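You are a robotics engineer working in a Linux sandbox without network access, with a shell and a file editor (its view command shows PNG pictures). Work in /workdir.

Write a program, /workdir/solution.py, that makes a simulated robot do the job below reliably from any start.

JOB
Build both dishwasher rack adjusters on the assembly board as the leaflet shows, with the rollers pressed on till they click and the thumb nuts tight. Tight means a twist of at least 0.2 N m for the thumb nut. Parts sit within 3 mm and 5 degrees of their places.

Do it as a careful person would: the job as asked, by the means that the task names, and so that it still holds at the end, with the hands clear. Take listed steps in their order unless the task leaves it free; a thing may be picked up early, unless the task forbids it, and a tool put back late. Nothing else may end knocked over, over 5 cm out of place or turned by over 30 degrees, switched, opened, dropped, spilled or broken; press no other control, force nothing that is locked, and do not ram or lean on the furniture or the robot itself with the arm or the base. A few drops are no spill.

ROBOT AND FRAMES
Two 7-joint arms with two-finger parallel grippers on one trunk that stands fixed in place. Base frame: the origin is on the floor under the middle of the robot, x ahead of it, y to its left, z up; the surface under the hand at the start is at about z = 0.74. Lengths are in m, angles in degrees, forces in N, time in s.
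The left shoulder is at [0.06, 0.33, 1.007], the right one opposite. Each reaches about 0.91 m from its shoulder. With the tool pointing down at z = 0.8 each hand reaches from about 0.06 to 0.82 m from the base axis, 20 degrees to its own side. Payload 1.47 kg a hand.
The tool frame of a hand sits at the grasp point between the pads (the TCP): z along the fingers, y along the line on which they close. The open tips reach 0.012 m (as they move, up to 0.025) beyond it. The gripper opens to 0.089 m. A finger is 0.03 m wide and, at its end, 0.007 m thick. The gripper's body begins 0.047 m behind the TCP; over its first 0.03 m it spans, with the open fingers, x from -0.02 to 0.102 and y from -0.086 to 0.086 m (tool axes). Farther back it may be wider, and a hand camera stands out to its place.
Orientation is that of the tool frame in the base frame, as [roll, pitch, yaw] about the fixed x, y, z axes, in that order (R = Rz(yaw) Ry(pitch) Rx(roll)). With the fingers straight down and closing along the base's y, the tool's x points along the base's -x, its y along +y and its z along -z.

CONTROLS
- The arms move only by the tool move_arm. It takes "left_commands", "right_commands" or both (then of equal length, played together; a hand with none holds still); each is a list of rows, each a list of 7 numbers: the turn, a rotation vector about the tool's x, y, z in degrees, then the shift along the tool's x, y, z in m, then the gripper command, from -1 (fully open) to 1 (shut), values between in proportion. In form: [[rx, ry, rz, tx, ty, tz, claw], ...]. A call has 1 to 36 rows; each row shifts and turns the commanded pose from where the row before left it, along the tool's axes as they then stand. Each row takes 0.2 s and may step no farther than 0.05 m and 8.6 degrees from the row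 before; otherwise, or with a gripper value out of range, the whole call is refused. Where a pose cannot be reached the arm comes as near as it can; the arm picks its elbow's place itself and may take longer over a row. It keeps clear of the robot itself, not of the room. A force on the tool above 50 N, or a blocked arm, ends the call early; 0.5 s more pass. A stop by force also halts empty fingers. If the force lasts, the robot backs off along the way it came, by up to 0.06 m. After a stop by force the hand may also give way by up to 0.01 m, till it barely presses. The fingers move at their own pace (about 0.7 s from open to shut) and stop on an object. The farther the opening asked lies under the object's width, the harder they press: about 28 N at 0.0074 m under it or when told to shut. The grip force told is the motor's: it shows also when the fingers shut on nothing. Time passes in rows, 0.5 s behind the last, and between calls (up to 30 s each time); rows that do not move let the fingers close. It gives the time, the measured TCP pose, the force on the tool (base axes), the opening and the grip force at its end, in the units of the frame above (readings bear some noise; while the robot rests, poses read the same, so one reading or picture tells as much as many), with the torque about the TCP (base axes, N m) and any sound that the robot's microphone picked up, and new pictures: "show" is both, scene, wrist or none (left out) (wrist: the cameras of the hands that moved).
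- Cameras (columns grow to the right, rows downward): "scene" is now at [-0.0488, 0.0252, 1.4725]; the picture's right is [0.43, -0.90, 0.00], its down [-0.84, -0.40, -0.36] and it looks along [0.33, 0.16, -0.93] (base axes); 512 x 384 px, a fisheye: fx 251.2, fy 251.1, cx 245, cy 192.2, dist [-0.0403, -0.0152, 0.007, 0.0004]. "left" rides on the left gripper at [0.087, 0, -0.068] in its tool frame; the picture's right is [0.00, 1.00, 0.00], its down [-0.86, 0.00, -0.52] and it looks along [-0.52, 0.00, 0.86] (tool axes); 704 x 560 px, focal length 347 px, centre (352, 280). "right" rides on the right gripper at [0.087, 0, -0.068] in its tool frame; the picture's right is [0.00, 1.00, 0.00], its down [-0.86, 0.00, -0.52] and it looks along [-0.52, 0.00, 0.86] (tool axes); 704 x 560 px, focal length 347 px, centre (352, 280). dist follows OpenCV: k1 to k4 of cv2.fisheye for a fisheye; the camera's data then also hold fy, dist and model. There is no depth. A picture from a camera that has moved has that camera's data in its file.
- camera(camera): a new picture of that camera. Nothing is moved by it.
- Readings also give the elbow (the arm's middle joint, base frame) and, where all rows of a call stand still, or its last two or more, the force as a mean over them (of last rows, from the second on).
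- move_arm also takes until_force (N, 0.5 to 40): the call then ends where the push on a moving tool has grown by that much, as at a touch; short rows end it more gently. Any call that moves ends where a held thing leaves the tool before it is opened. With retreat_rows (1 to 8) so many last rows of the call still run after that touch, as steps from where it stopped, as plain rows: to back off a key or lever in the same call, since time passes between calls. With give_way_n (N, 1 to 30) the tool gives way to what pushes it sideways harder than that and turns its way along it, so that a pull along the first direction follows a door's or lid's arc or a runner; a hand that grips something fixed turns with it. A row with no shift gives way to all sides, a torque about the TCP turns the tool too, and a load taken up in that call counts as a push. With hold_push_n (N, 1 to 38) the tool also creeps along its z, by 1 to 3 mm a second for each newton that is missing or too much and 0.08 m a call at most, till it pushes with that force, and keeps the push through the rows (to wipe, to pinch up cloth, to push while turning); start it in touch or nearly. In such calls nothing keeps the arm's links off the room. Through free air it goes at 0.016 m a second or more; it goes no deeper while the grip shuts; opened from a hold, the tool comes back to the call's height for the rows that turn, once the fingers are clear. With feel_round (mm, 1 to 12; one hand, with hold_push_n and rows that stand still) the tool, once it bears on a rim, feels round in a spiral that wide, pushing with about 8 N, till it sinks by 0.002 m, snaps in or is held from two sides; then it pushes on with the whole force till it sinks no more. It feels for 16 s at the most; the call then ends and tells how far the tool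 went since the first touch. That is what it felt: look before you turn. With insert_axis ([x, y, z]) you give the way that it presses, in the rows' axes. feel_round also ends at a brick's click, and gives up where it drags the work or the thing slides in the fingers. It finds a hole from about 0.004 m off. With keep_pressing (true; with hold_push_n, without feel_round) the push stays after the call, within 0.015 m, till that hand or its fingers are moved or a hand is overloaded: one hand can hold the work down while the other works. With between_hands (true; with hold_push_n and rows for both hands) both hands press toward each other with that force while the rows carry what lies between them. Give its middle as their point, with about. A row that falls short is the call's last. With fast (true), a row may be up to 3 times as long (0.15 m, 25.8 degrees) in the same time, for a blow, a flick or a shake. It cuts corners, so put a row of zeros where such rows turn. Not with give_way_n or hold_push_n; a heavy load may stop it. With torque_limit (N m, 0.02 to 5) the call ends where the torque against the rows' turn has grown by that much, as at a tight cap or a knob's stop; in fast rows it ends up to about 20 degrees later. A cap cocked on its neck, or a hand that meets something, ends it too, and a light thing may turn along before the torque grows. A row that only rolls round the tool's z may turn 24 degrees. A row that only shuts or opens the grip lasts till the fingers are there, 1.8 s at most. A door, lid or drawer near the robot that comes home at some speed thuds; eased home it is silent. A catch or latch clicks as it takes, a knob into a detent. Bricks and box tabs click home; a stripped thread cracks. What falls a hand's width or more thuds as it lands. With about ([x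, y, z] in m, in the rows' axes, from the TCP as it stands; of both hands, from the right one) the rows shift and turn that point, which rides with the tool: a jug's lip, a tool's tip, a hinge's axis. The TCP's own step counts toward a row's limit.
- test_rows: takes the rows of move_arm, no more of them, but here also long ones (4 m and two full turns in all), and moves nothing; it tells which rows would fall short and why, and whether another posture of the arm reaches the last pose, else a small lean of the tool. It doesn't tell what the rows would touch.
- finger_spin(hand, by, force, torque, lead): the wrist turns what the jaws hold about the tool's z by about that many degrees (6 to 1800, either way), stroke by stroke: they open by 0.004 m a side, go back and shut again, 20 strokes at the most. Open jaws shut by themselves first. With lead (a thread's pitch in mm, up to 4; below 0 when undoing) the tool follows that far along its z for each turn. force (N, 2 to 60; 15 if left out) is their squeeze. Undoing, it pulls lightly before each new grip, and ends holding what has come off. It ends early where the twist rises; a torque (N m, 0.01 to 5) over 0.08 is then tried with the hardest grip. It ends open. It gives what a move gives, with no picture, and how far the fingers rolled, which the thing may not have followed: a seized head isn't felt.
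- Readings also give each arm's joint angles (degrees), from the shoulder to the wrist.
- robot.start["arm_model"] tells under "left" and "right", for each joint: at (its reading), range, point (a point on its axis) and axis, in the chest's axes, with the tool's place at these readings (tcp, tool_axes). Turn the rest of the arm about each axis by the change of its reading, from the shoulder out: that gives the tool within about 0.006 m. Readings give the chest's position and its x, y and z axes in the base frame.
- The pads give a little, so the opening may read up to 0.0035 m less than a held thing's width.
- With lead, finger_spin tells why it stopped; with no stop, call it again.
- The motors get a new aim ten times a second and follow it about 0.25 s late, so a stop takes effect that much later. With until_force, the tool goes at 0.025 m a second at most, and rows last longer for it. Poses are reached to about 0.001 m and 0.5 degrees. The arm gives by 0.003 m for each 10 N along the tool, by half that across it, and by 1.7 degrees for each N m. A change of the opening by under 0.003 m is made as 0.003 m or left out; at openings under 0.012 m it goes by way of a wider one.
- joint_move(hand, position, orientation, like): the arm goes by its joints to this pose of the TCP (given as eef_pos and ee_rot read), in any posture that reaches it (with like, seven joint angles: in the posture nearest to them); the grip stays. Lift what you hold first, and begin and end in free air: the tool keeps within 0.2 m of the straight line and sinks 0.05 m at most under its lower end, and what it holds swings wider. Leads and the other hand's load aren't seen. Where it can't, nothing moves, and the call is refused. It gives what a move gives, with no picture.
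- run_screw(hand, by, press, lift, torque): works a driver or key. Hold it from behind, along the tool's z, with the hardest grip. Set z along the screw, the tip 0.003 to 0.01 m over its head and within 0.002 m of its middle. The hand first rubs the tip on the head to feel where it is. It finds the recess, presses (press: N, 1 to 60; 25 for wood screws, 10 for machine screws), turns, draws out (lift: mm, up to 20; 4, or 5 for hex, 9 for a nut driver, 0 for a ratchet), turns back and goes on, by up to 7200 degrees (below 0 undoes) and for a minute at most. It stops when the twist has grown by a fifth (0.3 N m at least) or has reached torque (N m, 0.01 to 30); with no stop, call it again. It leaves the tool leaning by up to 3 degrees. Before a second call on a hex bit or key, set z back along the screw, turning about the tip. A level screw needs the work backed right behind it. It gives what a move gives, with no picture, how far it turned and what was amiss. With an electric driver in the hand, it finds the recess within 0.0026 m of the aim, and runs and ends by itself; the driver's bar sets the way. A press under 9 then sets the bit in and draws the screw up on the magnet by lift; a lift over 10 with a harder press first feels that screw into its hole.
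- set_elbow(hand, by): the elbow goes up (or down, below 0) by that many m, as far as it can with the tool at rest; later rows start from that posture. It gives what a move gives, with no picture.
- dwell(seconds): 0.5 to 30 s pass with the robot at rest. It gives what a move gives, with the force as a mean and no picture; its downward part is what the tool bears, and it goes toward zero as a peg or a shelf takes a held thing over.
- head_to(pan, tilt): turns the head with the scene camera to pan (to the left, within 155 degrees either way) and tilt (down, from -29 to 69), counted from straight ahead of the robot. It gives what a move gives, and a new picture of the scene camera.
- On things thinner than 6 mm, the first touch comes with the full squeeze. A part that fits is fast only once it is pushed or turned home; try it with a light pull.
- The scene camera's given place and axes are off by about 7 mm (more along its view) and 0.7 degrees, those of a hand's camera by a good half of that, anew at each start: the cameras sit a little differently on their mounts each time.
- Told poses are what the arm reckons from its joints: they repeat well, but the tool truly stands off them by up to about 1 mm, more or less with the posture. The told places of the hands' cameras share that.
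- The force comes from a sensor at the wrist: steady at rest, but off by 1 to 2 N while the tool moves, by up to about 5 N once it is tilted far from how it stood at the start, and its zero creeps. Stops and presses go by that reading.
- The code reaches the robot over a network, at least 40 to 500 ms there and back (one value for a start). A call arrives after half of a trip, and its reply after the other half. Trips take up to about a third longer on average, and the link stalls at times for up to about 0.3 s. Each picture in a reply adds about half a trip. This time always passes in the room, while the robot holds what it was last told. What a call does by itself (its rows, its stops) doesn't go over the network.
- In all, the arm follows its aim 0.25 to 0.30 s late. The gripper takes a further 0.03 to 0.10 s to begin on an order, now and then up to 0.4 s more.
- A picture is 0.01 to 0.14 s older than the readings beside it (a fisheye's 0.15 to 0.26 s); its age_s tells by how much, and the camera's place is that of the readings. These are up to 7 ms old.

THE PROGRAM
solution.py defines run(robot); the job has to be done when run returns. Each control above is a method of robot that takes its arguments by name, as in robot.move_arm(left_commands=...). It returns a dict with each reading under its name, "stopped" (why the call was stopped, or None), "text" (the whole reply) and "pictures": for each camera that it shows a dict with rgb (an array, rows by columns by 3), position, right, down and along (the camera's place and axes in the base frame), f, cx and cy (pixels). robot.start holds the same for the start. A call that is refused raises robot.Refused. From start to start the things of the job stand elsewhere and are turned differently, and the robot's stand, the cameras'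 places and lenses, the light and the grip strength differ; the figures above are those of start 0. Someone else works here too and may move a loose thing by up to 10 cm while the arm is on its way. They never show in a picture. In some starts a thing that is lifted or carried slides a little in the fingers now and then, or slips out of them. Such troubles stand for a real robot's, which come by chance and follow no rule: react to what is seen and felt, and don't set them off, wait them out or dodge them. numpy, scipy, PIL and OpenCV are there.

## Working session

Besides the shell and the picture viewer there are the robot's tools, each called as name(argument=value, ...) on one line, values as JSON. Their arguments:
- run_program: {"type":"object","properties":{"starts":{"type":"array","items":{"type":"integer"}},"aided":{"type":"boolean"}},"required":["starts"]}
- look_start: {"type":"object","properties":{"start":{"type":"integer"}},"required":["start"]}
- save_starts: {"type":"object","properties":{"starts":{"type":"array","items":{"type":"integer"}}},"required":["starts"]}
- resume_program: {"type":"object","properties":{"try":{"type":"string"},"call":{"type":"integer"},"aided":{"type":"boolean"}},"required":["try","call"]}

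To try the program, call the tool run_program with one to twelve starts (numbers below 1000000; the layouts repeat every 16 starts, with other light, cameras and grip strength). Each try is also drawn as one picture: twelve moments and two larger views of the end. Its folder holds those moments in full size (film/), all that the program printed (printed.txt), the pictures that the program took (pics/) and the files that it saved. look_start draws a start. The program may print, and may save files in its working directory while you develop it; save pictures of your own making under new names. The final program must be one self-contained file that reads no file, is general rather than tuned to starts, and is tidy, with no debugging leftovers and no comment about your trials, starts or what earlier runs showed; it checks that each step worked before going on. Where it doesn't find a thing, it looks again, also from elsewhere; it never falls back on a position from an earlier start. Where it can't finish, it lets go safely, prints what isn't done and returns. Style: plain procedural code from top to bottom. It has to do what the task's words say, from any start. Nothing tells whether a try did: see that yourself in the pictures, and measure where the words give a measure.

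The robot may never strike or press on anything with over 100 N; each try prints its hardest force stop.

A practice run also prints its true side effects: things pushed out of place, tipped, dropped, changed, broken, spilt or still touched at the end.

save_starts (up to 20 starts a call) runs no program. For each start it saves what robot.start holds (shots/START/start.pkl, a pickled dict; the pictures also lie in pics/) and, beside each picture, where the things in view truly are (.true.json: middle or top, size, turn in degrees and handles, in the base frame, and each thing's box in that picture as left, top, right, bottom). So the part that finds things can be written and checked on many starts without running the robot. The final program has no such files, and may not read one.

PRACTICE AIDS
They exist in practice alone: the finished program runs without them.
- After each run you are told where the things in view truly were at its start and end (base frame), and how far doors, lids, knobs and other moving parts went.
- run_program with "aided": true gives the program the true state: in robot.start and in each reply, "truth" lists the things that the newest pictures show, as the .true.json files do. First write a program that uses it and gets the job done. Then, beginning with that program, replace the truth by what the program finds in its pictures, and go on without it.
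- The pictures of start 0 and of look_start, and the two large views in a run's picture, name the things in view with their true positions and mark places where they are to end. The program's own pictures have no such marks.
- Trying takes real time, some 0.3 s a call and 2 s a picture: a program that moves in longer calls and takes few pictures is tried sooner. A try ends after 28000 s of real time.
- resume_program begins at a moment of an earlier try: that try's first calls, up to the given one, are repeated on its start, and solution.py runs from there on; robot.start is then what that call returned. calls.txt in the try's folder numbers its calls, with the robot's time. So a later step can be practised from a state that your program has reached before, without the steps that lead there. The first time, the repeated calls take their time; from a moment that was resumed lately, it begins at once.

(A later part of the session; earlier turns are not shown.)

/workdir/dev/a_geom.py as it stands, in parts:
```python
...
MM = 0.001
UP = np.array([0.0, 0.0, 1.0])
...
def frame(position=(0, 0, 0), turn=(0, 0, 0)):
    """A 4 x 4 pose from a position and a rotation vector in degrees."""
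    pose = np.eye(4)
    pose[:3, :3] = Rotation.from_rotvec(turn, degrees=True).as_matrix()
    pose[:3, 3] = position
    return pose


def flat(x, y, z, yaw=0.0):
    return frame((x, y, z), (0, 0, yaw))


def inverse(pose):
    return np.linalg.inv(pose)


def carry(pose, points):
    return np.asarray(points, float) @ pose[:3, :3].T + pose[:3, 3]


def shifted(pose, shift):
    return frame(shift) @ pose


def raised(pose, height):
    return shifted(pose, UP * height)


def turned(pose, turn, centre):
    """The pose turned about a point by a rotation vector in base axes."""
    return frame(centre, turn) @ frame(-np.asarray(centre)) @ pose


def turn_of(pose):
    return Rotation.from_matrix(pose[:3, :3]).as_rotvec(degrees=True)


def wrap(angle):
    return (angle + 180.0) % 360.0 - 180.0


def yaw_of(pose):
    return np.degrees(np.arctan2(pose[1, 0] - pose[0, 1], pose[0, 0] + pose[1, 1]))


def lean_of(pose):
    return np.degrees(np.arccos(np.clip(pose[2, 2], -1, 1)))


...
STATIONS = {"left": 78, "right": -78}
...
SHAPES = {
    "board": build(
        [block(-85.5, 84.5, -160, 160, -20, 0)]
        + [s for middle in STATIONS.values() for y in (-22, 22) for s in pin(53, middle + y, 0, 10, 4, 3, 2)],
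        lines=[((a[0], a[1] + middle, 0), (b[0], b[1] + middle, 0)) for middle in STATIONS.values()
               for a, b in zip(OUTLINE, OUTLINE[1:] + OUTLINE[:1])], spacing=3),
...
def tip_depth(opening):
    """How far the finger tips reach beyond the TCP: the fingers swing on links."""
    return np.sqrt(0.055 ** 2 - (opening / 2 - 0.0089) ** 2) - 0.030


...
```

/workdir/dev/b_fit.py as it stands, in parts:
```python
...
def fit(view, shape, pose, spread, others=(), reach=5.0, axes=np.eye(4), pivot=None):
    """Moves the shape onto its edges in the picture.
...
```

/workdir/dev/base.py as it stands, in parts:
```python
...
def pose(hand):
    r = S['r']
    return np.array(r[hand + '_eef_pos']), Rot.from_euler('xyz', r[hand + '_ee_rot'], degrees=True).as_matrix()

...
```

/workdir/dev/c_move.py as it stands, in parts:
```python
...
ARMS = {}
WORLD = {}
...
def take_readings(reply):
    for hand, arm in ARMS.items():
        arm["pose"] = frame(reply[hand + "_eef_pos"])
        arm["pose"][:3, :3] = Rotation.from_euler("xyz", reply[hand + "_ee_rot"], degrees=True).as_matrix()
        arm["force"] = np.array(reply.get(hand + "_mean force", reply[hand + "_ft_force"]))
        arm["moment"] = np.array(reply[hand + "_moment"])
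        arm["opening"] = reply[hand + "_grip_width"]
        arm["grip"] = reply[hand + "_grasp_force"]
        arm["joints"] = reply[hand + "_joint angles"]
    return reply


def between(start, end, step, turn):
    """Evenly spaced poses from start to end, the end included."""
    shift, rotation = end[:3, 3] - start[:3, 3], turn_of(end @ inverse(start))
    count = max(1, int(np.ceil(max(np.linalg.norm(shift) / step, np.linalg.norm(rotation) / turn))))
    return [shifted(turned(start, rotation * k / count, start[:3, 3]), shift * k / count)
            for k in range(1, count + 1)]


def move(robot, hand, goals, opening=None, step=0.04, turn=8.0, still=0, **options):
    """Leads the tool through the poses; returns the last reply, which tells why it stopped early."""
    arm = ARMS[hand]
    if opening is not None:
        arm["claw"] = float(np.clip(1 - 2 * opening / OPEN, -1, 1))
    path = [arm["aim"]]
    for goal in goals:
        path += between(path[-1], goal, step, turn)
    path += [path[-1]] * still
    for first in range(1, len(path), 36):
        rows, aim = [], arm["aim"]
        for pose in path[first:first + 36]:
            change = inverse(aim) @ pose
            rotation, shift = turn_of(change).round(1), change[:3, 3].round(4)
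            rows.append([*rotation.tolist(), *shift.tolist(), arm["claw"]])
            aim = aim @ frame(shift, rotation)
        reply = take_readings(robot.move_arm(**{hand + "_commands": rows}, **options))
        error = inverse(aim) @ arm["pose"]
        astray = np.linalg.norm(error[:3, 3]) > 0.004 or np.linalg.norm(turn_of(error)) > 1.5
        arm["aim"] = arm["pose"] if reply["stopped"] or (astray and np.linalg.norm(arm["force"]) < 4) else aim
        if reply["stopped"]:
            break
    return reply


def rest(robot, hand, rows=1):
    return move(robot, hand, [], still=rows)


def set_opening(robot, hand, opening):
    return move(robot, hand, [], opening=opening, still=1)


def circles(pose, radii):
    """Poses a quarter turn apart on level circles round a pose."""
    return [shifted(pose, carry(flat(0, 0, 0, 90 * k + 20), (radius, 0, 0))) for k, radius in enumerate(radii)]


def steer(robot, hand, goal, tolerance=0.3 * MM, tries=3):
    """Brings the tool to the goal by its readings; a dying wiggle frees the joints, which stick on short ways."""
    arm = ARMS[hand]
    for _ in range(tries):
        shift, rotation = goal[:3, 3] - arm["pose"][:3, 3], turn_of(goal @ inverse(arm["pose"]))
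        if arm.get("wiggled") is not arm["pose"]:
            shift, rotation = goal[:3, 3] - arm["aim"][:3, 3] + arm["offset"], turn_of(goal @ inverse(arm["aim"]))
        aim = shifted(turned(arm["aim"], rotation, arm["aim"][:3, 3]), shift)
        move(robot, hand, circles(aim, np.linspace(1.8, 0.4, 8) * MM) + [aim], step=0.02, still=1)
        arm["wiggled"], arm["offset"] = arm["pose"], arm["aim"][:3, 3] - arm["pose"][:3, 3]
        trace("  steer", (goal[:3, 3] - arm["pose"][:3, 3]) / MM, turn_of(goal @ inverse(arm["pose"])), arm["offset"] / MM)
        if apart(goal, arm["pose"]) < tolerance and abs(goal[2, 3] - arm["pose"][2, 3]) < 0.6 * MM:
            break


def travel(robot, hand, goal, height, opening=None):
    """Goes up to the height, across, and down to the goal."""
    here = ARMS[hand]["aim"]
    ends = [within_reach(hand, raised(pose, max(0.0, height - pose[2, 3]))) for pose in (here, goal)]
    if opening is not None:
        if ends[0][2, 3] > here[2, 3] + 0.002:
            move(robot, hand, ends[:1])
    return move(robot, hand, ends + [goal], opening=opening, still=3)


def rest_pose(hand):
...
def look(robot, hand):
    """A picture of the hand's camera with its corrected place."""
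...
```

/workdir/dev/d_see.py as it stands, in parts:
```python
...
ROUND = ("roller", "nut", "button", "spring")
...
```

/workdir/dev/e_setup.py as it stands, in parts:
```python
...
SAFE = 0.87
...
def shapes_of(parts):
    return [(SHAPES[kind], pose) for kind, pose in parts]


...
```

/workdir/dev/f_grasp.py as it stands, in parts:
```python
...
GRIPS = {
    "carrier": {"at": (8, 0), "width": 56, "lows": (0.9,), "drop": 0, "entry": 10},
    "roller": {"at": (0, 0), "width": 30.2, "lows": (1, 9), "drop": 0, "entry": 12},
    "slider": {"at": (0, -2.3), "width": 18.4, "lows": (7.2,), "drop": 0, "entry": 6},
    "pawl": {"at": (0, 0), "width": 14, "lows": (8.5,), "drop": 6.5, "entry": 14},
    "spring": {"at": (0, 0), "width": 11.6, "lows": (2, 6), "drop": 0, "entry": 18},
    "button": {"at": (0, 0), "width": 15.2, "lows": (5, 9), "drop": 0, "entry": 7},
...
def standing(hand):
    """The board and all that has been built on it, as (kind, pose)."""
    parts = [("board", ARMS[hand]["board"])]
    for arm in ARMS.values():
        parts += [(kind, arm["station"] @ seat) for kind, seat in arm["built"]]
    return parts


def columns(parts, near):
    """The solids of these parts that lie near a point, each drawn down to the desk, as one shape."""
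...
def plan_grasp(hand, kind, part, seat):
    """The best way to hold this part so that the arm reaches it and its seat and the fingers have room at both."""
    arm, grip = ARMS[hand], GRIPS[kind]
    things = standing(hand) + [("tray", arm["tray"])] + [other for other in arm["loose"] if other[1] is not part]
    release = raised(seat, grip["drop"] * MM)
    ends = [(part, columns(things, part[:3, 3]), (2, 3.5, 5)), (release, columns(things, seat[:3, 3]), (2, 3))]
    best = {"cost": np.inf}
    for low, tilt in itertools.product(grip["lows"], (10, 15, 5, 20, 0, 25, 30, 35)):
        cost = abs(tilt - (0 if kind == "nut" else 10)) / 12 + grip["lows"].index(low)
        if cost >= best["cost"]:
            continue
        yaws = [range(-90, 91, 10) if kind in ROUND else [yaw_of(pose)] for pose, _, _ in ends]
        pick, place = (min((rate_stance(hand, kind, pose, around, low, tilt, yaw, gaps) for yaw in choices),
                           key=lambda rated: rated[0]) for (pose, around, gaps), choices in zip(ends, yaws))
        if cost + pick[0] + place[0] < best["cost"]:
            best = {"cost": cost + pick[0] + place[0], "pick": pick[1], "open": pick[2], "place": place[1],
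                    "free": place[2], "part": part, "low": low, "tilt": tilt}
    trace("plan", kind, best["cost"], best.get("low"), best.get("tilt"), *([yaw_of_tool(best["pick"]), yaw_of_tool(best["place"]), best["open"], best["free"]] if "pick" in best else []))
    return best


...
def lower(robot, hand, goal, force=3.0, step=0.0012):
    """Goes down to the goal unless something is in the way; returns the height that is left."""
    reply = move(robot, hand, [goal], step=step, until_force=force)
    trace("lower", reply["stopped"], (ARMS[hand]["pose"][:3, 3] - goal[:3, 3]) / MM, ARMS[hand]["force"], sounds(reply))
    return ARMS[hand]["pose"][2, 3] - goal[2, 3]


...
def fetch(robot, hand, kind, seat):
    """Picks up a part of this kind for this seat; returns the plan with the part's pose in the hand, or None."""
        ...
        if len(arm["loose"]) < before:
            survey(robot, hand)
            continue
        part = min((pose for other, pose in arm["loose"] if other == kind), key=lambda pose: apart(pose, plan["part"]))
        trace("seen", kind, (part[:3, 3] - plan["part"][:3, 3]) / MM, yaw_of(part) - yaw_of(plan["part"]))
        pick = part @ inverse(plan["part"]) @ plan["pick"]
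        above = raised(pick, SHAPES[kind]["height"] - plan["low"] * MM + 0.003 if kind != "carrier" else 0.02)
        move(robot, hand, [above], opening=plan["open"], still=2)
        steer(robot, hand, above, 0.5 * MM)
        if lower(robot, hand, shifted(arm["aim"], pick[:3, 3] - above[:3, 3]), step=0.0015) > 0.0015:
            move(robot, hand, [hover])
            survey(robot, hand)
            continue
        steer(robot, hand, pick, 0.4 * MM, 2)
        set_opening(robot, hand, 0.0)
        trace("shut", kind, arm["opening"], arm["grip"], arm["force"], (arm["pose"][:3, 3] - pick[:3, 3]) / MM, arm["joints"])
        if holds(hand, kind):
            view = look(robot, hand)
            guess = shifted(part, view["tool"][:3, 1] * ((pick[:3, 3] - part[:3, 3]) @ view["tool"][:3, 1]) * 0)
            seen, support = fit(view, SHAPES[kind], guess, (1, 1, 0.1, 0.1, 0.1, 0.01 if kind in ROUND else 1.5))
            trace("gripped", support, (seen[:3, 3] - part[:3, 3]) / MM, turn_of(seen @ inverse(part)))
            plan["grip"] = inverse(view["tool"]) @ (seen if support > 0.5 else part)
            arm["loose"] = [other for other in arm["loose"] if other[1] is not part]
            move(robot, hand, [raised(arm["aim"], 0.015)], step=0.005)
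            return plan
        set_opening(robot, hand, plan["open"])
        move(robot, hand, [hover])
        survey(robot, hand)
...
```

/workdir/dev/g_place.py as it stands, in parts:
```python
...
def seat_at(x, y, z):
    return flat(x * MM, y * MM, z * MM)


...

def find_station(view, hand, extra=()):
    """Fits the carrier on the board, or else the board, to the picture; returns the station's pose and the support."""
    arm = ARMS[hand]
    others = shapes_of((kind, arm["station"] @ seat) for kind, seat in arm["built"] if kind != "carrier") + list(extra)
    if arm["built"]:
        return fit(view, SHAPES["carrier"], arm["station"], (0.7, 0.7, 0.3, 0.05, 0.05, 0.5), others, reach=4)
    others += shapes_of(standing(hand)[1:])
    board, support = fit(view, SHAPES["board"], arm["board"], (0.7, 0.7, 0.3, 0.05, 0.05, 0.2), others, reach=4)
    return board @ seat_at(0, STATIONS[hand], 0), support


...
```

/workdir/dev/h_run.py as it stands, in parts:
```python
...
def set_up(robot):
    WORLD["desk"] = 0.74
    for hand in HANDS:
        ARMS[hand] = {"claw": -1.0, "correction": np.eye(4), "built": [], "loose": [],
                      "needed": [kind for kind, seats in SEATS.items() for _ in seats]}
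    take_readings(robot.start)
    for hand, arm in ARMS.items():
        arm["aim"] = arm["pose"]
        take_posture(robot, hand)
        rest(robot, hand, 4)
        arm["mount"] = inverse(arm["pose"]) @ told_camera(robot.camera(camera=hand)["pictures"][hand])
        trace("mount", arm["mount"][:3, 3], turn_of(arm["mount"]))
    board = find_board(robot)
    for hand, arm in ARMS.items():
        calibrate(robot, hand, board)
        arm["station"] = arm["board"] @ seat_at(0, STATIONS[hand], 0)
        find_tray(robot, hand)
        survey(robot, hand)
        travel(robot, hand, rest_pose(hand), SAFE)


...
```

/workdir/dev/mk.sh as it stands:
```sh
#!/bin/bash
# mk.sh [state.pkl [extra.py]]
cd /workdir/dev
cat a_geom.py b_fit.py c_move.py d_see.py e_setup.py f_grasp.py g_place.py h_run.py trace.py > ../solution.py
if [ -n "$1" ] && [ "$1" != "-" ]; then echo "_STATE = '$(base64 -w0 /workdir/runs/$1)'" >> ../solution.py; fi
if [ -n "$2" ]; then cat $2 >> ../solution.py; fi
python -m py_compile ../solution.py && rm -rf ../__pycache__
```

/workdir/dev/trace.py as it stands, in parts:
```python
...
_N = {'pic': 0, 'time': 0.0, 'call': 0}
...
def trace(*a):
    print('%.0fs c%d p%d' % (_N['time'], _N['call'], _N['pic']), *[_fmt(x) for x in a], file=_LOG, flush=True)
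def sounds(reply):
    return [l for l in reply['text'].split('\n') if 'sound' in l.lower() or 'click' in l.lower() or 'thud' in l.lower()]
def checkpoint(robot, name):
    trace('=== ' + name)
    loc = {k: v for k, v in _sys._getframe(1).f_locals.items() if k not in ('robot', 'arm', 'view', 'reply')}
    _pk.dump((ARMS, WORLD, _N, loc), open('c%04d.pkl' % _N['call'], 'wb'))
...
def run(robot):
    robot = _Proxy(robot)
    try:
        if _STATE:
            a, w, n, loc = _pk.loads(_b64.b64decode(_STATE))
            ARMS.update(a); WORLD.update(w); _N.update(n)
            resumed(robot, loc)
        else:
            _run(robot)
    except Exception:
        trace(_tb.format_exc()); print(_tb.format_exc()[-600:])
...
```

View /tmp/s1.png

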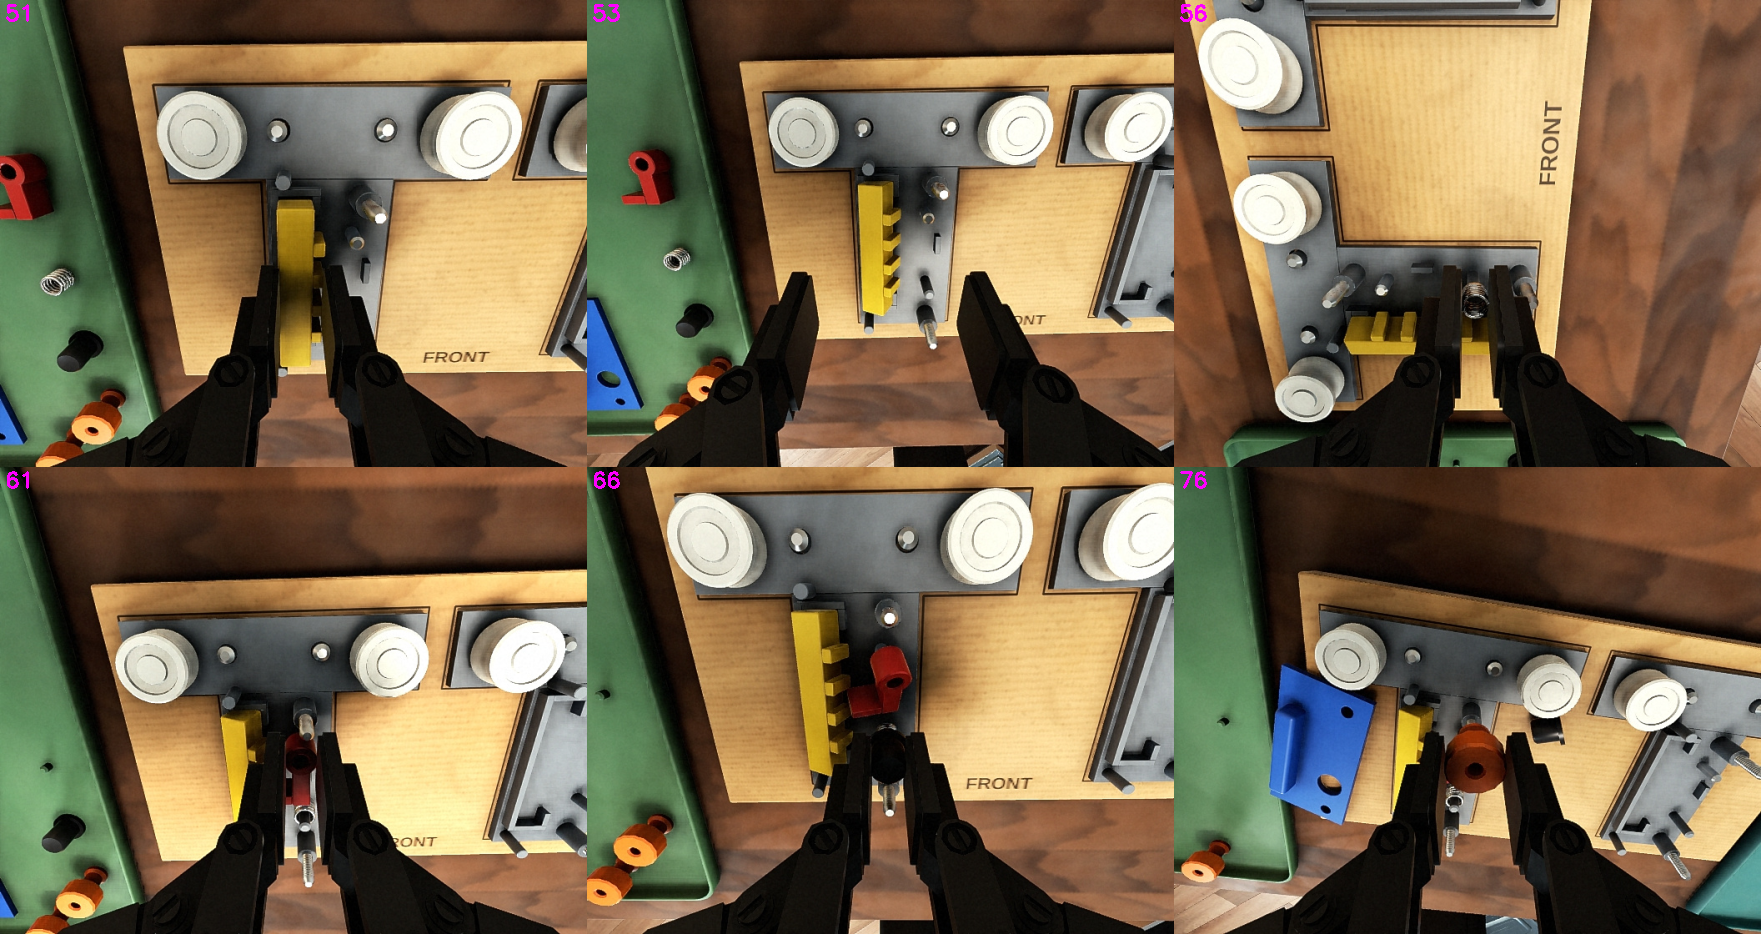

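View /workdir/pics/leaf0.png

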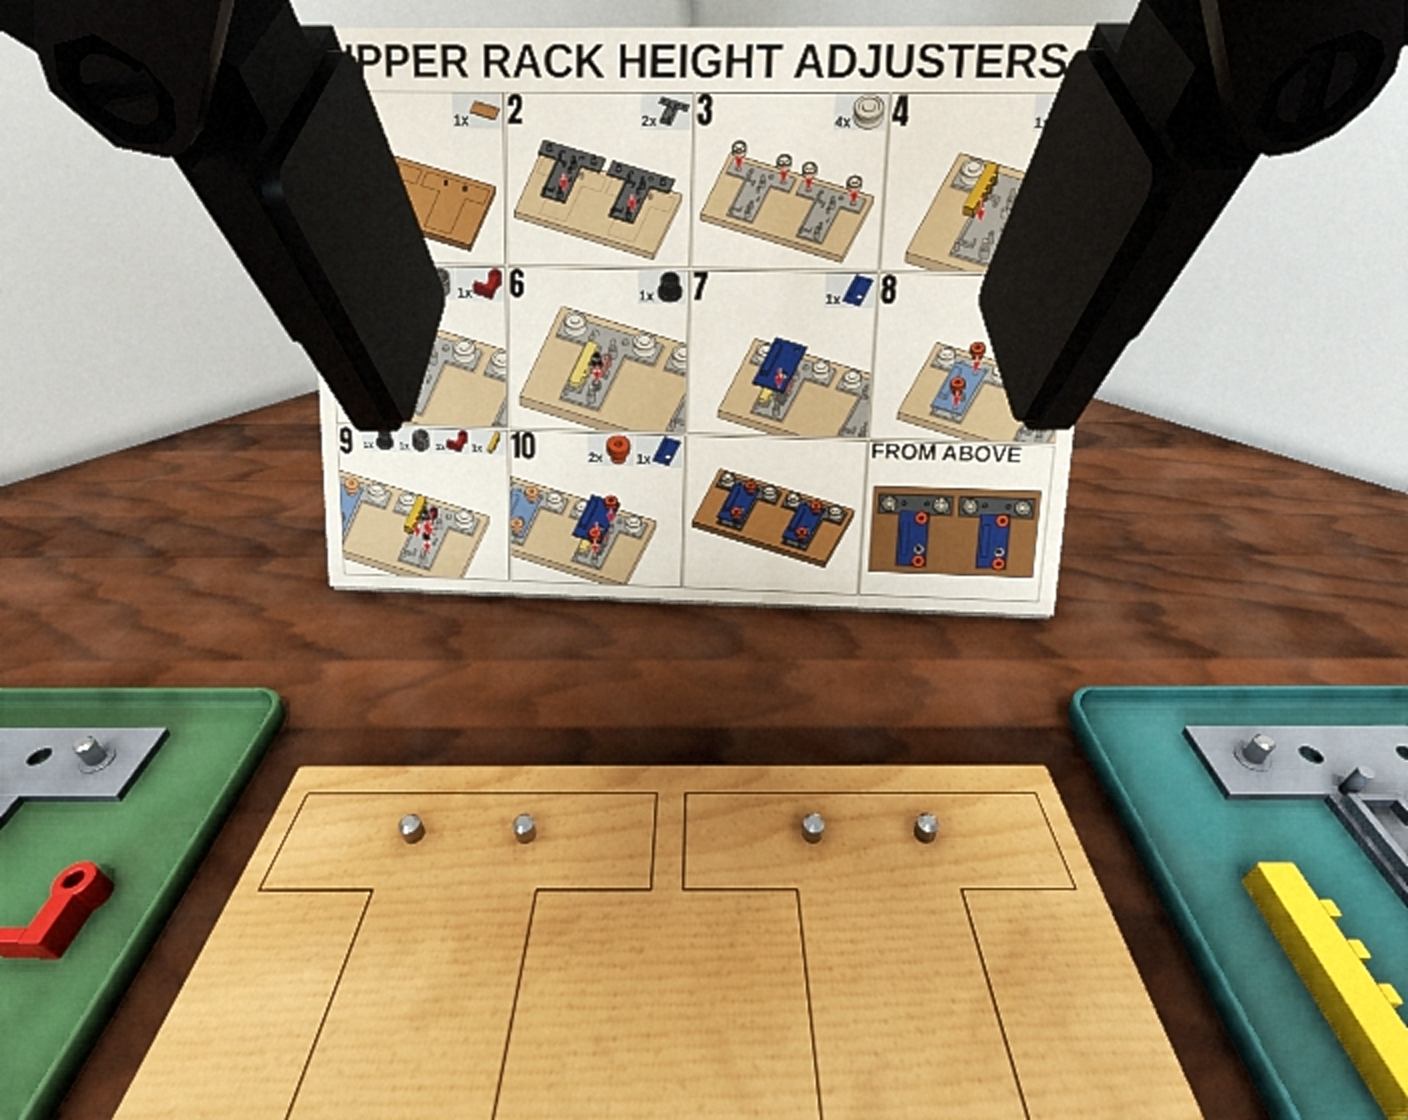

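```bash
cd /workdir/dev; python - <<'E'
import re
s=open('c_move.py').read()
s=s.replace('''        arm["joints"] = reply[hand + "_joint angles"]
''','''        arm["joints"] = reply[hand + "_joint angles"]
    WORLD["heard"] += str(reply.get("heard", ""))
''')
s=s.replace('''        arm["aim"] = arm["pose"] if reply["stopped"] or (astray and np.linalg.norm(arm["force"]) < 4) else aim
        if reply["stopped"]:
            break
''','''        if reply["stopped"]:
            passed = [pose for pair in zip(path[first - 1:first + 35], path[first:]) for pose in between(*pair, 0.0002, 0.5)]
            aim = min(passed, key=lambda pose: mismatch(pose, arm["pose"]))
        astray = mismatch(aim, arm["pose"]) > 0.005 and np.linalg.norm(arm["force"]) < 4
        arm["aim"] = arm["pose"] if astray else aim
        if reply["stopped"]:
            break
''')
s=s.replace('''        error = inverse(aim) @ arm["pose"]
        astray = np.linalg.norm(error[:3, 3]) > 0.004 or np.linalg.norm(turn_of(error)) > 1.5
''','')
s=s.replace('''def move(robot''','''def mismatch(a, b):
    """How far two poses differ, with half a degree counted as a millimetre."""
    change = inverse(a) @ b
    return np.hypot(np.linalg.norm(change[:3, 3]), 2 * MM * np.linalg.norm(turn_of(change)))


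def move(robot''',1)
a=s.index('def circles'); b=s.index('def travel')
s=s[:a]+'''def circles(pose, radii):
    """Poses a sixth of a turn apart on level circles round a pose."""
    return [shifted(pose, carry(flat(0, 0, 0, 60 * k), (radius, 0, 0))) for k, radius in enumerate(radii)]


def aim_for(hand, goal):
    """What to ask of the arm so that it comes to the goal, going by how far it has lately stood off its aim."""
    return ARMS[hand]["offset"] @ goal


def note_offset(hand, weight):
    arm = ARMS[hand]
    expected = aim_for(hand, arm["pose"])
    better = turned(expected, weight * turn_of(arm["aim"] @ inverse(expected)), expected[:3, 3])
    arm["offset"] = shifted(better, weight * (arm["aim"][:3, 3] - expected[:3, 3])) @ inverse(arm["pose"])


def steer(robot, hand, goal, tolerance=0.6 * MM, tries=3):
    """Brings the tool to the goal by its readings; the joints stick a little, so these are averaged."""
    arm = ARMS[hand]
    for count in range(tries):
        note_offset(hand, 1 / (count + 1))
        move(robot, hand, [aim_for(hand, goal)], step=0.01, still=1)
        trace("  steer", (goal[:3, 3] - arm["pose"][:3, 3]) / MM, turn_of(goal @ inverse(arm["pose"])))
        if mismatch(goal, arm["pose"]) < 1.5 * tolerance:
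            break
    note_offset(hand, 1 / (count + 2))


'''+s[b:]
open('c_move.py','w').write(s)

s=open('trace.py').read()
s=s.replace("""if 'sound' in l.lower() or 'click' in l.lower() or 'thud' in l.lower()]""","""if l.startswith('heard')]""")
s=s.replace("""ARMS.update(a); WORLD.update(w); _N.update(n)""","""ARMS.update(a); WORLD.update(w); _N.update(n); WORLD.setdefault('heard', '')
            for arm in ARMS.values():
                if np.shape(arm.get('offset')) != (4, 4): arm['offset'] = np.eye(4)""")
open('trace.py','w').write(s)

s=open('h_run.py').read()
s=s.replace('WORLD["desk"] = 0.74','WORLD.update(desk=0.74, heard="")').replace('"correction": np.eye(4),','"correction": np.eye(4), "offset": np.eye(4),')
open('h_run.py','w').write(s)

s=open('f_grasp.py').read()
s=s.replace('''"spring": {"at": (0, 0), "width": 11.6, "lows": (2, 6), "drop": 0, "entry": 18}''','''"spring": {"at": (0, 0), "width": 11.6, "lows": (4,), "drop": 11.5, "entry": 18}''')
s=s.replace('''    ends = [(part, columns(things, part[:3, 3]), (2, 3.5, 5)), (release, columns(things, seat[:3, 3]), (2, 3))]''',
'''    ends = [(part, columns(things, part[:3, 3]), (2, 3.5, 5)),
            (release, columns(things, seat[:3, 3]), (2, 3) if grip["width"] > 12.5 else (6,))]''')
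s=s.replace('''        steer(robot, hand, above, 0.5 * MM)
        if lower(robot, hand, shifted(arm["aim"], pick[:3, 3] - above[:3, 3]), step=0.0015) > 0.0015:''','''        steer(robot, hand, above, 0.8 * MM, 2)
        if lower(robot, hand, pick, step=0.002) > 0.0015:''')
s=s.replace('''        steer(robot, hand, pick, 0.4 * MM, 2)
''','')
s=s.replace('''    reply = move(robot, hand, [goal], step=step, until_force=force)
    trace("lower", reply["stopped"],''','''    reply = move(robot, hand, [aim_for(hand, goal)], step=step, until_force=force)
    trace("lower", bool(reply["stopped"]),''')
s=s.replace('''            guess = shifted(part, view["tool"][:3, 1] * ((pick[:3, 3] - part[:3, 3]) @ view["tool"][:3, 1]) * 0)
''','''            guess = shifted(part, view["tool"][:3, 1] * ((view["tool"][:3, 3] - pick[:3, 3]) @ view["tool"][:3, 1]))
''')
open('f_grasp.py','w').write(s)

s=open('g_place.py').read()
s=s[:s.index('def find_station')]+'''def levelled(pose, like):
    """The pose laid flat at the height of another."""
    return flat(pose[0, 3], pose[1, 3], like[2, 3], yaw_of(pose))


def find_station(view, hand, extra=()):
    """Follows the board and this hand's carrier in the picture; returns the station as seen there, or None."""
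    arm = ARMS[hand]
    board, support = arm["board"], 0.0
    for spread, reach in (((4, 4, 0.1, 0.02, 0.02, 1.5), 12), ((1, 1, 0.3, 0.05, 0.05, 0.4), 4)):
        change = board @ inverse(arm["board"])
        others = [(shape, change @ pose) for shape, pose in shapes_of(standing(hand)[1:])] + list(extra)
        board, support = fit(view, SHAPES["board"], board, spread, others, reach)
    change = levelled(board, arm["board"]) @ inverse(arm["board"])
    trace("  board", support, (board[:3, 3] - arm["board"][:3, 3]) / MM, turn_of(change)[2])
    if support < 0.45:
        return None
    for other in ARMS.values():
        other["board"], other["station"] = change @ other["board"], change @ other["station"]
    if not arm["built"]:
        return board @ seat_at(0, STATIONS[hand], 0)
    others = shapes_of((kind, arm["station"] @ seat) for kind, seat in arm["built"][1:]) + list(extra)
    pins = carry(arm["station"], (0.053, 0, 0))
    station, support = max((fit(view, SHAPES["carrier"], turned(arm["station"], UP * yaw, pins),
                                (0.7, 0.7, 0.3, 0.05, 0.05, 0.7), others, 4, pivot=pins) for yaw in (0, -1, 1)),
                           key=lambda result: result[1])
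    trace("  station", support, (station[:3, 3] - arm["station"][:3, 3]) / MM, yaw_of(station) - yaw_of(arm["station"]))
    if support < 0.5:
        return None
    arm["station"] = levelled(station, arm["station"])
    return station


def line_up(robot, hand, kind, plan, seat):
    """The tool pose that seats the held part, as one picture shows them both."""
    arm, shape = ARMS[hand], SHAPES[kind]
    view = look(robot, hand)
    guess = view["tool"] @ plan["grip"]
    held, support = fit(view, shape, guess, (0.5, 0.3, 0.15, 0.3, 0.5, 0.01 if kind in ROUND else 0.3), axes=view["tool"])
    trace("  held", kind, support, (inverse(view["tool"]) @ held - plan["grip"])[:3, 3] / MM, turn_of(held))
    if support < 0.5:
        held = guess
    station = find_station(view, hand, [(shape, held)])
    goal = (arm["station"] if station is None else station) @ seat
    turn = 0.0 if kind in ROUND else wrap(yaw_of(goal) - yaw_of(held))
    return shifted(turned(view["tool"], UP * turn, held[:3, 3]), goal[:3, 3] - held[:3, 3])


def work_in(robot, hand, goal, slack, overrun):
    """Lowers the held part till the tool is within slack of the goal, feeling round lightly wherever it catches."""
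    arm = ARMS[hand]
    radii = [1.0, 1.0, 1.5, 2.0, 2.6]
    while radii:
        height = lower(robot, hand, raised(goal, -overrun))- overrun
        if height < slack:
            return True
        while radii:
            middle = aim_for(hand, raised(goal, max(height - 2 * MM, -overrun)))
            move(robot, hand, circles(middle, [radii.pop(0) * MM] * 8) + [middle], still=1)
            trace("  felt", len(radii), (arm["pose"][:3, 3] - goal[:3, 3]) / MM, arm["force"])
            if arm["pose"][2, 3] - goal[2, 3] < max(height - 1.2 * MM, slack):
                break
    return arm["pose"][2, 3] - goal[2, 3] < slack


def press_roller(robot, hand, seat, tool):
    """Presses on the roller with the shut finger tips till it snaps onto its axle."""
    arm = ARMS[hand]
    top = carry(arm["station"] @ seat, UP * SHAPES["roller"]["height"])
    turn = frame((0, 0, 0), turn_of(tool))
    touch = shifted(turn, top - carry(turn, (-0.0155 if lean_of(tool) < 177.5 else 0, 0, tip_depth(0))))
    move(robot, hand, [aim_for(hand, raised(touch, 0.008))], opening=0.0, still=4)
    for force in (22, 34):
        if "snap" not in WORLD["heard"]:
            lower(robot, hand, raised(touch, -0.03), force, 0.0015)
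    trace("pressed", WORLD["heard"], (arm["pose"][:3, 3] - touch[:3, 3]) / MM, arm["force"])
    move(robot, hand, [raised(touch, 0.03)], step=0.01)
    return "snap" in WORLD["heard"]


def install(robot, hand, kind, seat):
    arm, grip = ARMS[hand], GRIPS[kind]
    plan = fetch(robot, hand, kind, arm["station"] @ seat)
    if plan is None:
        raise RuntimeError("no %s for the %s adjuster is to be had" % (kind, hand))
    WORLD["heard"] = ""
    travel(robot, hand, raised(plan["place"], (grip["entry"] + 8 - grip["drop"]) * MM), SAFE)
    trace("arrived", arm["opening"], arm["force"])
    tool = line_up(robot, hand, kind, plan, seat)
    steer(robot, hand, raised(tool, (grip["entry"] + 2.5) * MM))
    if kind == "nut":
        checkpoint(robot, "over nut")
        screw_on(robot, hand, plan, tool)
    elif not work_in(robot, hand, raised(tool, grip["drop"] * MM), 2 * MM, 0 if grip["drop"] else MM):
        checkpoint(robot, "stuck")
        raise RuntimeError("stuck")
    trace("down", kind, (arm["pose"][:3, 3] - tool[:3, 3]) / MM, arm["force"], arm["moment"])
    set_opening(robot, hand, plan["free"])
    move(robot, hand, [raised(arm["aim"], 0.035)], step=0.01)
    if kind == "roller":
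        press_roller(robot, hand, seat, tool)
    move(robot, hand, [], opening=0.06, still=3)
    view = look(robot, hand)
    if kind == "carrier":
        arm["built"].append((kind, seat))
    station = find_station(view, hand, [(SHAPES[kind], arm["station"] @ seat)] if kind != "carrier" else [])
    if kind != "carrier":
        seen, support = fit(view, SHAPES[kind], arm["station"] @ seat, (1, 1, 2, 1, 1, 0.01 if kind in ROUND else 2), shapes_of(standing(hand)[1:]))
        trace("placed", kind, support, (inverse(arm["station"] @ seat) @ seen)[:3, 3] / MM, turn_of(inverse(arm["station"]) @ seen))
        arm["built"].append((kind, seat))
    arm["needed"].remove(kind)


def screw_on(robot, hand, plan, tool):
    raise RuntimeError("stop")
'''
open('g_place.py','w').write(s)
E
./mk.sh 006_start0/c0079.pkl
```

```text
(no output)
```

resume_program(try="006_start0", call=79)

```text
start 0: the program ran to its end; ended at 327 s after 119 calls; force stops 0; side effects: adj slider0 is still touched; picture: runs/011_start0/film.png
truly, at the start (base frame, m): assembly board middle [0.692, 0.014, 0.755], turned -90.0 degrees; adjuster carrier middle [0.736, 0.324, 0.762], turned -90.0 degrees; toothed slider middle [0.696, 0.4, 0.751], turned -90.0 degrees; ratchet pawl middle [0.72, 0.243, 0.751], turned -90.0 degrees; button spring middle [0.666, 0.24, 0.749], turned -90.0 degrees; adjuster button middle [0.618, 0.24, 0.752], turned -90.0 degrees; adjuster cover middle [0.582, 0.336, 0.752], turned -90.0 degrees; adjuster carrier middle [0.736, -0.296, 0.762], turned -90.0 degrees; toothed slider middle [0.696, -0.22, 0.751], turned -90.0 degrees; ratchet pawl middle [0.72, -0.376, 0.751], turned -90.0 degrees; button spring middle [0.666, -0.38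, 0.749], turned -90.0 degrees; adjuster button middle [0.618, -0.38, 0.752], turned -90.0 degrees; adjuster cover middle [0.582, -0.284, 0.752], turned -90.0 degrees; rail roller middle [0.616, 0.404, 0.752], turned -90.0 degrees; thumb nut middle [0.571, 0.234, 0.756], turned -90.0 degrees; rail roller middle [0.537, 0.422, 0.752], turned -111.0 degrees
truly, at the end (base frame, m): assembly board middle [0.692, 0.014, 0.755], turned -90.0 degrees; adjuster carrier middle [0.692, 0.092, 0.778], turned -90.0 degrees; toothed slider middle [0.68, 0.104, 0.777], turned -89.0 degrees; ratchet pawl middle [0.72, 0.243, 0.751], turned -90.0 degrees; button spring middle [0.666, 0.24, 0.749], turned -90.0 degrees; adjuster button middle [0.618, 0.24, 0.752], turned -90.0 degrees; adjuster cover middle [0.582, 0.336, 0.752], turned -90.0 degrees; adjuster carrier middle [0.692, -0.063, 0.778], turned -91.0 degrees; toothed slider middle [0.696, -0.22, 0.751], turned -90.0 degrees; ratchet pawl middle [0.72, -0.376, 0.751], turned -90.0 degrees; button spring middle [0.666, -0.38, 0.749], turned -90.0 degrees; adjuster button middle [0.618, -0.38, 0.752], turned -90.0 degrees; adjuster cover middle [0.582, -0.284, 0.752], turned -90.0 degrees; rail roller middle [0.743, 0.142, 0.774], turned -139.0 degrees; thumb nut middle [0.571, 0.234, 0.756], turned -90.0 degrees; rail roller middle [0.743, 0.042, 0.774], turned -151.0 degrees
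Traceback (most recent call last):
  File "solution.py", line 1159, in run
    resumed(robot, loc)
    ~~~~~~~^^^^^^^^^^^^
  File "solution.py", line 1165, in resumed
    work(robot)
    ~~~~^^^^^^^
  File "solution.py", line 1110, in work
    install(robot, hand, kind, seat)
    ~~~~~~~^^^^^^^^^^^^^^^^^^^^^^^^^
  File "solution.py", line 1044, in install
    raise RuntimeError("stuck")
RuntimeError: stuck
```

```bash
cd /workdir; grep -v "steer" runs/011_start0/trace.txt | cut -c1-170 | head -120
```

```text
128s c79 p23 === begin right carrier
131s c80 p23 plan carrier 1.58e-06 0.9 10 0.1019 0.07357 0.066 0.062
134s c82 p24 seen carrier [-0.55 -0.20 0.00] -0.08369
139s c85 p24 lower False [-0.48 -0.13 -0.69] [-0.30 0.10 0.10] []
141s c86 p24 shut carrier 0.056 27.4 [-0.29 0.16 0.16] [-0.48 -0.03 -0.49] [-27.9, 59.2, 45.0, 79.4, -50.2, 50.9, 28.5]
141s c87 p25 gripped 0.8326 [0.42 -0.41 0.11] [-0.04 0.08 0.26]
146s c89 p25 arrived 0.056 [-0.2000 0.2300 -0.9700]
146s c90 p26   held carrier 0.8249 [0.15 0.02 -0.13] [-0.34 -0.05 0.17]
146s c90 p26   board 0.7677 [0.25 0.12 0.37] 0.09631
151s c93 p26 lower False [0.1525 -0.2016 0.9043] [0.20 0.10 1.40] []
151s c93 p26 down carrier [0.15 -0.20 -0.10] [0.20 0.10 1.40] [0.00 0.08 -0.01]
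155s c97 p27   board 0.9212 [-0.20 -0.03 0.23] -0.05126
155s c97 p27   station 0.8789 [-0.09 -0.24 0.39] 0.04891
155s c97 p27 === begin left roller
158s c98 p27 plan roller 0.25 1 10 -1.218e-15 -50 0.0402 0.0342
158s c98 p27 plan roller 2.298 9 10 90 -10 0.0342 0.0342
162s c100 p28 seen roller [-0.15 -0.67 0.00] 1.76e-08
167s c103 p28 lower False [0.44 0.59 0.00] [-0.40 0.30 0.00] []
168s c104 p28 shut roller 0.0299 27.8 [-0.41 0.36 0.05] [0.44 0.69 0.10] [-54.4, 41.0, 48.7, 114.3, -50.3, 36.1, 25.1]
168s c105 p29 gripped 0.9161 [0.07 0.98 -0.02] [0.00 0.01 0.00]
173s c107 p29 arrived 0.0299 [-0.19 -0.13 -0.26]
173s c108 p30   held roller 0.9032 [-0.08 -0.09 0.06] [-0.40 0.24 -50.05]
173s c108 p30   board 0.9313 [-0.47 -0.25 0.28] -0.01801
173s c108 p30   station 0.8612 [-0.25 0.20 -0.27] 0.09849
177s c110 p30 lower True [0.60 0.64 11.85] [-0.50 -0.30 0.00] []
179s c111 p30   felt 4 [-0.00 0.44 9.05] [-0.20 0.90 0.00]
182s c112 p30 lower True [-0.00 0.54 2.35] [-0.30 -0.20 0.40] []
182s c112 p30 down roller [-0.00 0.54 1.35] [-0.30 -0.20 0.40] [0.05 -0.05 0.00]
190s c116 p30 !! move_arm stopped in row 17 (left hand): the force on the tool changed by as much as was asked; the commanded pose now lies on the row's line, as far alon
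190s c116 p30 lower True [0.66 0.54 30.58] [-0.90 0.00 2.10] ['heard: snap']
190s c116 p30 pressed snap [0.66 0.54 0.58] [-0.90 0.00 2.10]
192s c119 p31   board 0.8665 [0.08 0.07 -0.09] -0.01088
192s c119 p31   station 0.886 [-0.61 0.64 -0.27] -0.3818
192s c119 p31 placed roller 0.9245 [-0.32 0.46 -1.06] [0.18 0.02 -0.00]
192s c119 p31 === begin left roller
192s c119 p31 plan roller 2.422 9 15 40 -1.816e-15 0.0342 0.0362
199s c122 p32 seen roller [0.67 -0.12 0.00] -5.602e-09
203s c125 p32 lower False [0.11 -0.06 -0.15] [-0.10 0.40 0.00] []
204s c126 p32 shut roller 0.0299 28.4 [-0.21 0.18 0.63] [-0.19 0.44 0.05] [-50.9, 21.6, 38.8, 133.0, -52.6, 24.6, 72.1]
204s c127 p33 gripped 0.9315 [-0.76 1.12 -0.02] [-0.00 0.00 -0.00]
210s c129 p33 arrived 0.0299 [-0.56 0.09 0.01]
210s c130 p34   held roller 0.7329 [-0.13 -0.06 0.03] [0.19 0.18 -40.44]
210s c130 p34   board 0.9047 [0.31 0.06 0.12] -0.001318
210s c130 p34   station 0.8833 [0.05 0.06 0.12] 0.04085
214s c132 p34 lower False [0.80 0.32 1.22] [0.20 0.20 1.50] []
214s c132 p34 down roller [0.80 0.32 0.22] [0.20 0.20 1.50] [-0.05 -0.03 -0.02]
223s c136 p34 !! move_arm stopped in row 19 (left hand): the force on the tool changed by as much as was asked; the commanded pose now lies on the row's line, as far alon
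223s c136 p34 lower True [1.20 -0.17 30.62] [-0.90 0.50 1.50] ['heard: snap']
223s c136 p34 pressed snap [1.20 -0.17 0.62] [-0.90 0.50 1.50]
226s c139 p35   board 0.8795 [-0.30 0.13 -0.17] 0.02152
226s c139 p35   station 0.8487 [0.42 -1.56 0.06] 1.455
226s c139 p35 placed roller 0.9803 [-0.30 -0.14 -1.01] [0.17 0.38 0.00]
226s c139 p35 === begin right roller
230s c140 p35 plan roller 0.8329 1 15 -1.816e-15 40 0.0402 0.0342
230s c140 p35 plan roller 0.8329 1 15 -1.816e-15 40 0.0402 0.0342
232s c142 p36 seen roller [0.25 -0.14 0.00] 1.339e-08
238s c146 p36 lower False [0.14 -0.22 -0.17] [-0.40 0.00 0.00] []
239s c147 p36 shut roller 0.0299 28.2 [-0.41 0.01 0.00] [0.14 -0.22 -0.17] [-31.1, 38.4, 44.3, 115.6, -58.3, 31.6, 53.2]
239s c148 p37 gripped 0.8881 [-0.18 -0.60 -0.01] [0.00 0.01 -0.00]
244s c150 p37 arrived 0.0299 [-0.34 0.29 -0.47]
244s c151 p38   held roller 0.9366 [-0.03 0.03 0.04] [-0.33 0.34 39.89]
244s c151 p38   board 0.9315 [0.35 -0.23 0.36] -0.0487
244s c151 p38   station 0.848 [0.07 0.05 0.17] 0.03847
249s c153 p38 lower True [-0.02 -0.42 2.06] [-0.30 0.20 0.40] []
249s c153 p38 down roller [-0.02 -0.42 1.06] [-0.30 0.20 0.40] [-0.02 -0.06 -0.01]
258s c157 p38 !! move_arm stopped in row 20 (right hand): the force on the tool changed by as much as was asked; the commanded pose now lies on the row's line, as far alo
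258s c157 p38 lower True [0.91 0.46 29.70] [-1.50 -0.30 2.70] ['heard: snap']
258s c157 p38 pressed snap [0.91 0.46 -0.30] [-1.50 -0.30 2.70]
261s c160 p39   board 0.9335 [-0.07 -0.25 0.08] -0.01235
261s c160 p39   station 0.9063 [-0.56 0.93 0.10] -0.4522
261s c160 p39 placed roller 0.9935 [-0.2544 -0.2512 -0.7768] [-0.35 0.04 0.00]
261s c160 p39 === begin right roller
261s c160 p39 plan roller 0.25 1 10 -1.218e-15 50 0.0402 0.0362
267s c163 p40 seen roller [0.09 0.21 0.00] -1.077e-08
272s c166 p40 lower False [0.20 -0.25 -0.31] [-0.50 0.20 -0.10] []
272s c167 p40 shut roller 0.0299 28 [-0.34 0.03 -0.08] [0.20 -0.25 -0.21] [-34.0, 29.8, 46.3, 127.2, -49.6, 29.9, 49.7]
272s c168 p41 gripped 0.8846 [-0.16 -0.68 -0.02] [0.00 0.01 -0.00]
278s c170 p41 arrived 0.0299 [-0.17 0.35 -0.40]
278s c171 p42   held roller 0.9167 [-0.09 0.02 0.05] [-0.17 0.27 49.54]
278s c171 p42   board 0.8377 [-0.30 0.06 0.01] 0.1446
278s c171 p42   station 0.838 [-0.10 0.20 -0.19] -0.1441
283s c173 p42 lower True [0.00 -0.22 2.60] [-0.40 0.00 0.60] []
283s c173 p42 down roller [0.00 -0.22 1.60] [-0.40 0.00 0.60] [-0.02 -0.03 -0.01]
291s c177 p42 !! move_arm stopped in row 18 (right hand): the force on the tool changed by as much as was asked; the commanded pose now lies on the row's line, as far alo
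291s c177 p42 lower True [0.28 -0.26 29.67] [-0.60 0.30 1.50] ['heard: snap']
291s c177 p42 pressed snap [0.28 -0.26 -0.33] [-0.60 0.30 1.50]
294s c180 p43   board 0.8916 [0.21 0.34 -0.12] -0.1286
294s c180 p43   station 0.9308 [0.37 -0.20 -0.11] -0.1102
294s c180 p43 placed roller 0.962 [-0.2861 -0.4537 -0.7482] [-0.25 0.08 0.00]
294s c180 p43 === begin left slider
298s c181 p43 plan slider 1.323 7.2 10 -0.02932 0.7213 0.0284 0.0244
301s c183 p44 seen slider [-0.47 0.32 0.00] -0.06516
305s c186 p44 lower False [0.10 -0.75 0.26] [-0.50 0.10 0.20] []
306s c187 p44 shut slider 0.0183 27.7 [-0.51 0.08 0.17] [0.10 -0.65 0.36] [-43.0, 50.3, 44.9, 94.5, -46.8, 44.1, 20.9]
306s c188 p45 gripped 0.8869 [0.11 -0.29 -0.01] [0.00 -0.00 -0.30]
311s c190 p45 arrived 0.0183 [-0.62 -0.18 0.05]
311s c191 p46   held slider 0.8869 [0.01 0.01 0.03] [-0.08 -0.22 0.32]
311s c191 p46   board 0.8348 [0.17 -0.34 0.09] -0.04854
311s c191 p46   station 0.8867 [-0.06 0.00 0.08] 0.1307
314s c193 p46 lower True [0.08 -0.49 6.76] [-0.5000 0.4000 0.9000] []
317s c194 p46   felt 4 [-0.42 0.51 5.16] [-0.70 0.30 -0.10]
319s c195 p46   felt 3 [-0.12 0.61 5.06] [-0.90 0.60 -0.10]
322s c196 p46   felt 2 [-0.12 0.31 5.06] [-0.60 0.50 0.30]
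325s c197 p46   felt 1 [0.08 0.41 5.06] [-0.70 0.60 -0.10]
327s c198 p46   felt 0 [0.08 0.91 4.76] [-0.50 0.60 0.00]
327s c198 p46 === stuck
327s c198 p46 Traceback (most recent call last):
  File "solution.py", line 1159, in run
    resumed(robot, loc)
    ~~~~~~~^^^^^^^^^^^^
  File "solution.py", line 1165, in resumed
    work(robot)
    ~~~~^^^^^^^
  File "solution.py", line 1110, in work
    install(robot, hand, kind, seat)
    ~~~~~~~^^^^^^^^^^^^^^^^^^^^^^^^^
  File "solution.py", line 1044, in install
    raise RuntimeError("stuck")
RuntimeError: stuck
```

```bash
cd /workdir; grep "steer" runs/011_start0/trace.txt | cut -c1-120 | tail -22; awk '/^## c19[1-5] /{p=1} /^## c196/{p=0} p' runs/011_start0/replies.txt | grep -v "^right_\|chest\|head\|elbow\|joint" | cut -c1-330; tail -8 runs/011_start0/calls.txt | cut -c1-400
```

```text
136s c84 p24   steer [0.38 0.53 0.19] [0.09 0.01 0.24]
147s c91 p26   steer [-0.7525 0.3016 -0.7043] [0.06 0.02 0.03]
148s c92 p26   steer [-0.35 -0.50 -0.50] [0.06 0.02 0.03]
165s c102 p28   steer [-0.64 0.11 -0.20] [0.20 0.10 0.13]
175s c109 p30   steer [0.60 -0.54 0.05] [-0.00 0.04 -0.01]
201s c124 p32   steer [0.09 0.46 -0.45] [-0.14 0.02 0.17]
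211s c131 p34   steer [0.20 -0.22 -0.02] [-0.05 0.05 -0.08]
235s c144 p36   steer [-0.94 0.22 -0.23] [0.10 -0.20 -0.27]
236s c145 p36   steer [-0.84 0.32 -0.03] [0.19 -0.20 -0.25]
246s c152 p38   steer [0.32 0.22 -0.06] [-0.06 0.03 0.03]
269s c165 p40   steer [-0.30 -0.25 0.41] [-0.20 -0.20 -0.03]
279s c172 p42   steer [-0.40 0.32 -0.50] [-0.00 -0.05 0.05]
303s c185 p44   steer [0.30 0.75 0.24] [0.10 0.20 -0.08]
313s c192 p46   steer [-0.18 0.09 0.44] [0.01 0.06 -0.08]
## c191 camera {'camera': 'left'} 
taken
## c192 move_arm {'left_commands': 2} 
time_s: 312.6
left_eef_pos: [0.6754, 0.1033, 0.8075]
left_ee_rot: [179.8, -10.3, 1.2]
left_ft_force: [-0.7, 0.3, 0.2]
left_moment: [-0.03, -0.1, -0.02]
left_grip_width: 0.0183
left_grasp_force: 27.5
## c193 move_arm {'left_commands': 8, 'until_force': 3.0} 
time_s: 314.3
left_eef_pos: [0.6753, 0.1029, 0.8052]
left_ee_rot: [179.8, -10.2, 1.2]
left_ft_force: [-0.5, 0.4, 0.9]
left_moment: [-0.04, -0.07, -0.02]
left_grip_width: 0.0183
left_grasp_force: 27.8
stopped in row 6 (left hand): the force on the tool changed by as much as was asked; the commanded pose now lies on the row's line, as far along as the tool got
## c194 move_arm {'left_commands': 10} 
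time_s: 316.9
left_eef_pos: [0.6748, 0.1039, 0.8046]
left_ee_rot: [179.8, -10.2, 1.1]
left_ft_force: [-0.7, 0.3, -0.1]
left_moment: [-0.04, -0.11, -0.02]
left_grip_width: 0.0183
left_grasp_force: 28.4
## c195 move_arm {'left_commands': 10} 
time_s: 319.4
left_eef_pos: [0.6751, 0.104, 0.8045]
left_ee_rot: [179.8, -10.2, 1.1]
left_ft_force: [-0.9, 0.6, -0.1]
left_moment: [-0.05, -0.15, -0.02]
left_grip_width: 0.0183
left_grasp_force: 27.8
191 310.9 s camera
192 312.6 s move_arm
193 314.3 s move_arm
194 316.9 s move_arm
195 319.4 s move_arm
196 322.0 s move_arm
197 324.6 s move_arm
198 327.2 s move_arm
```

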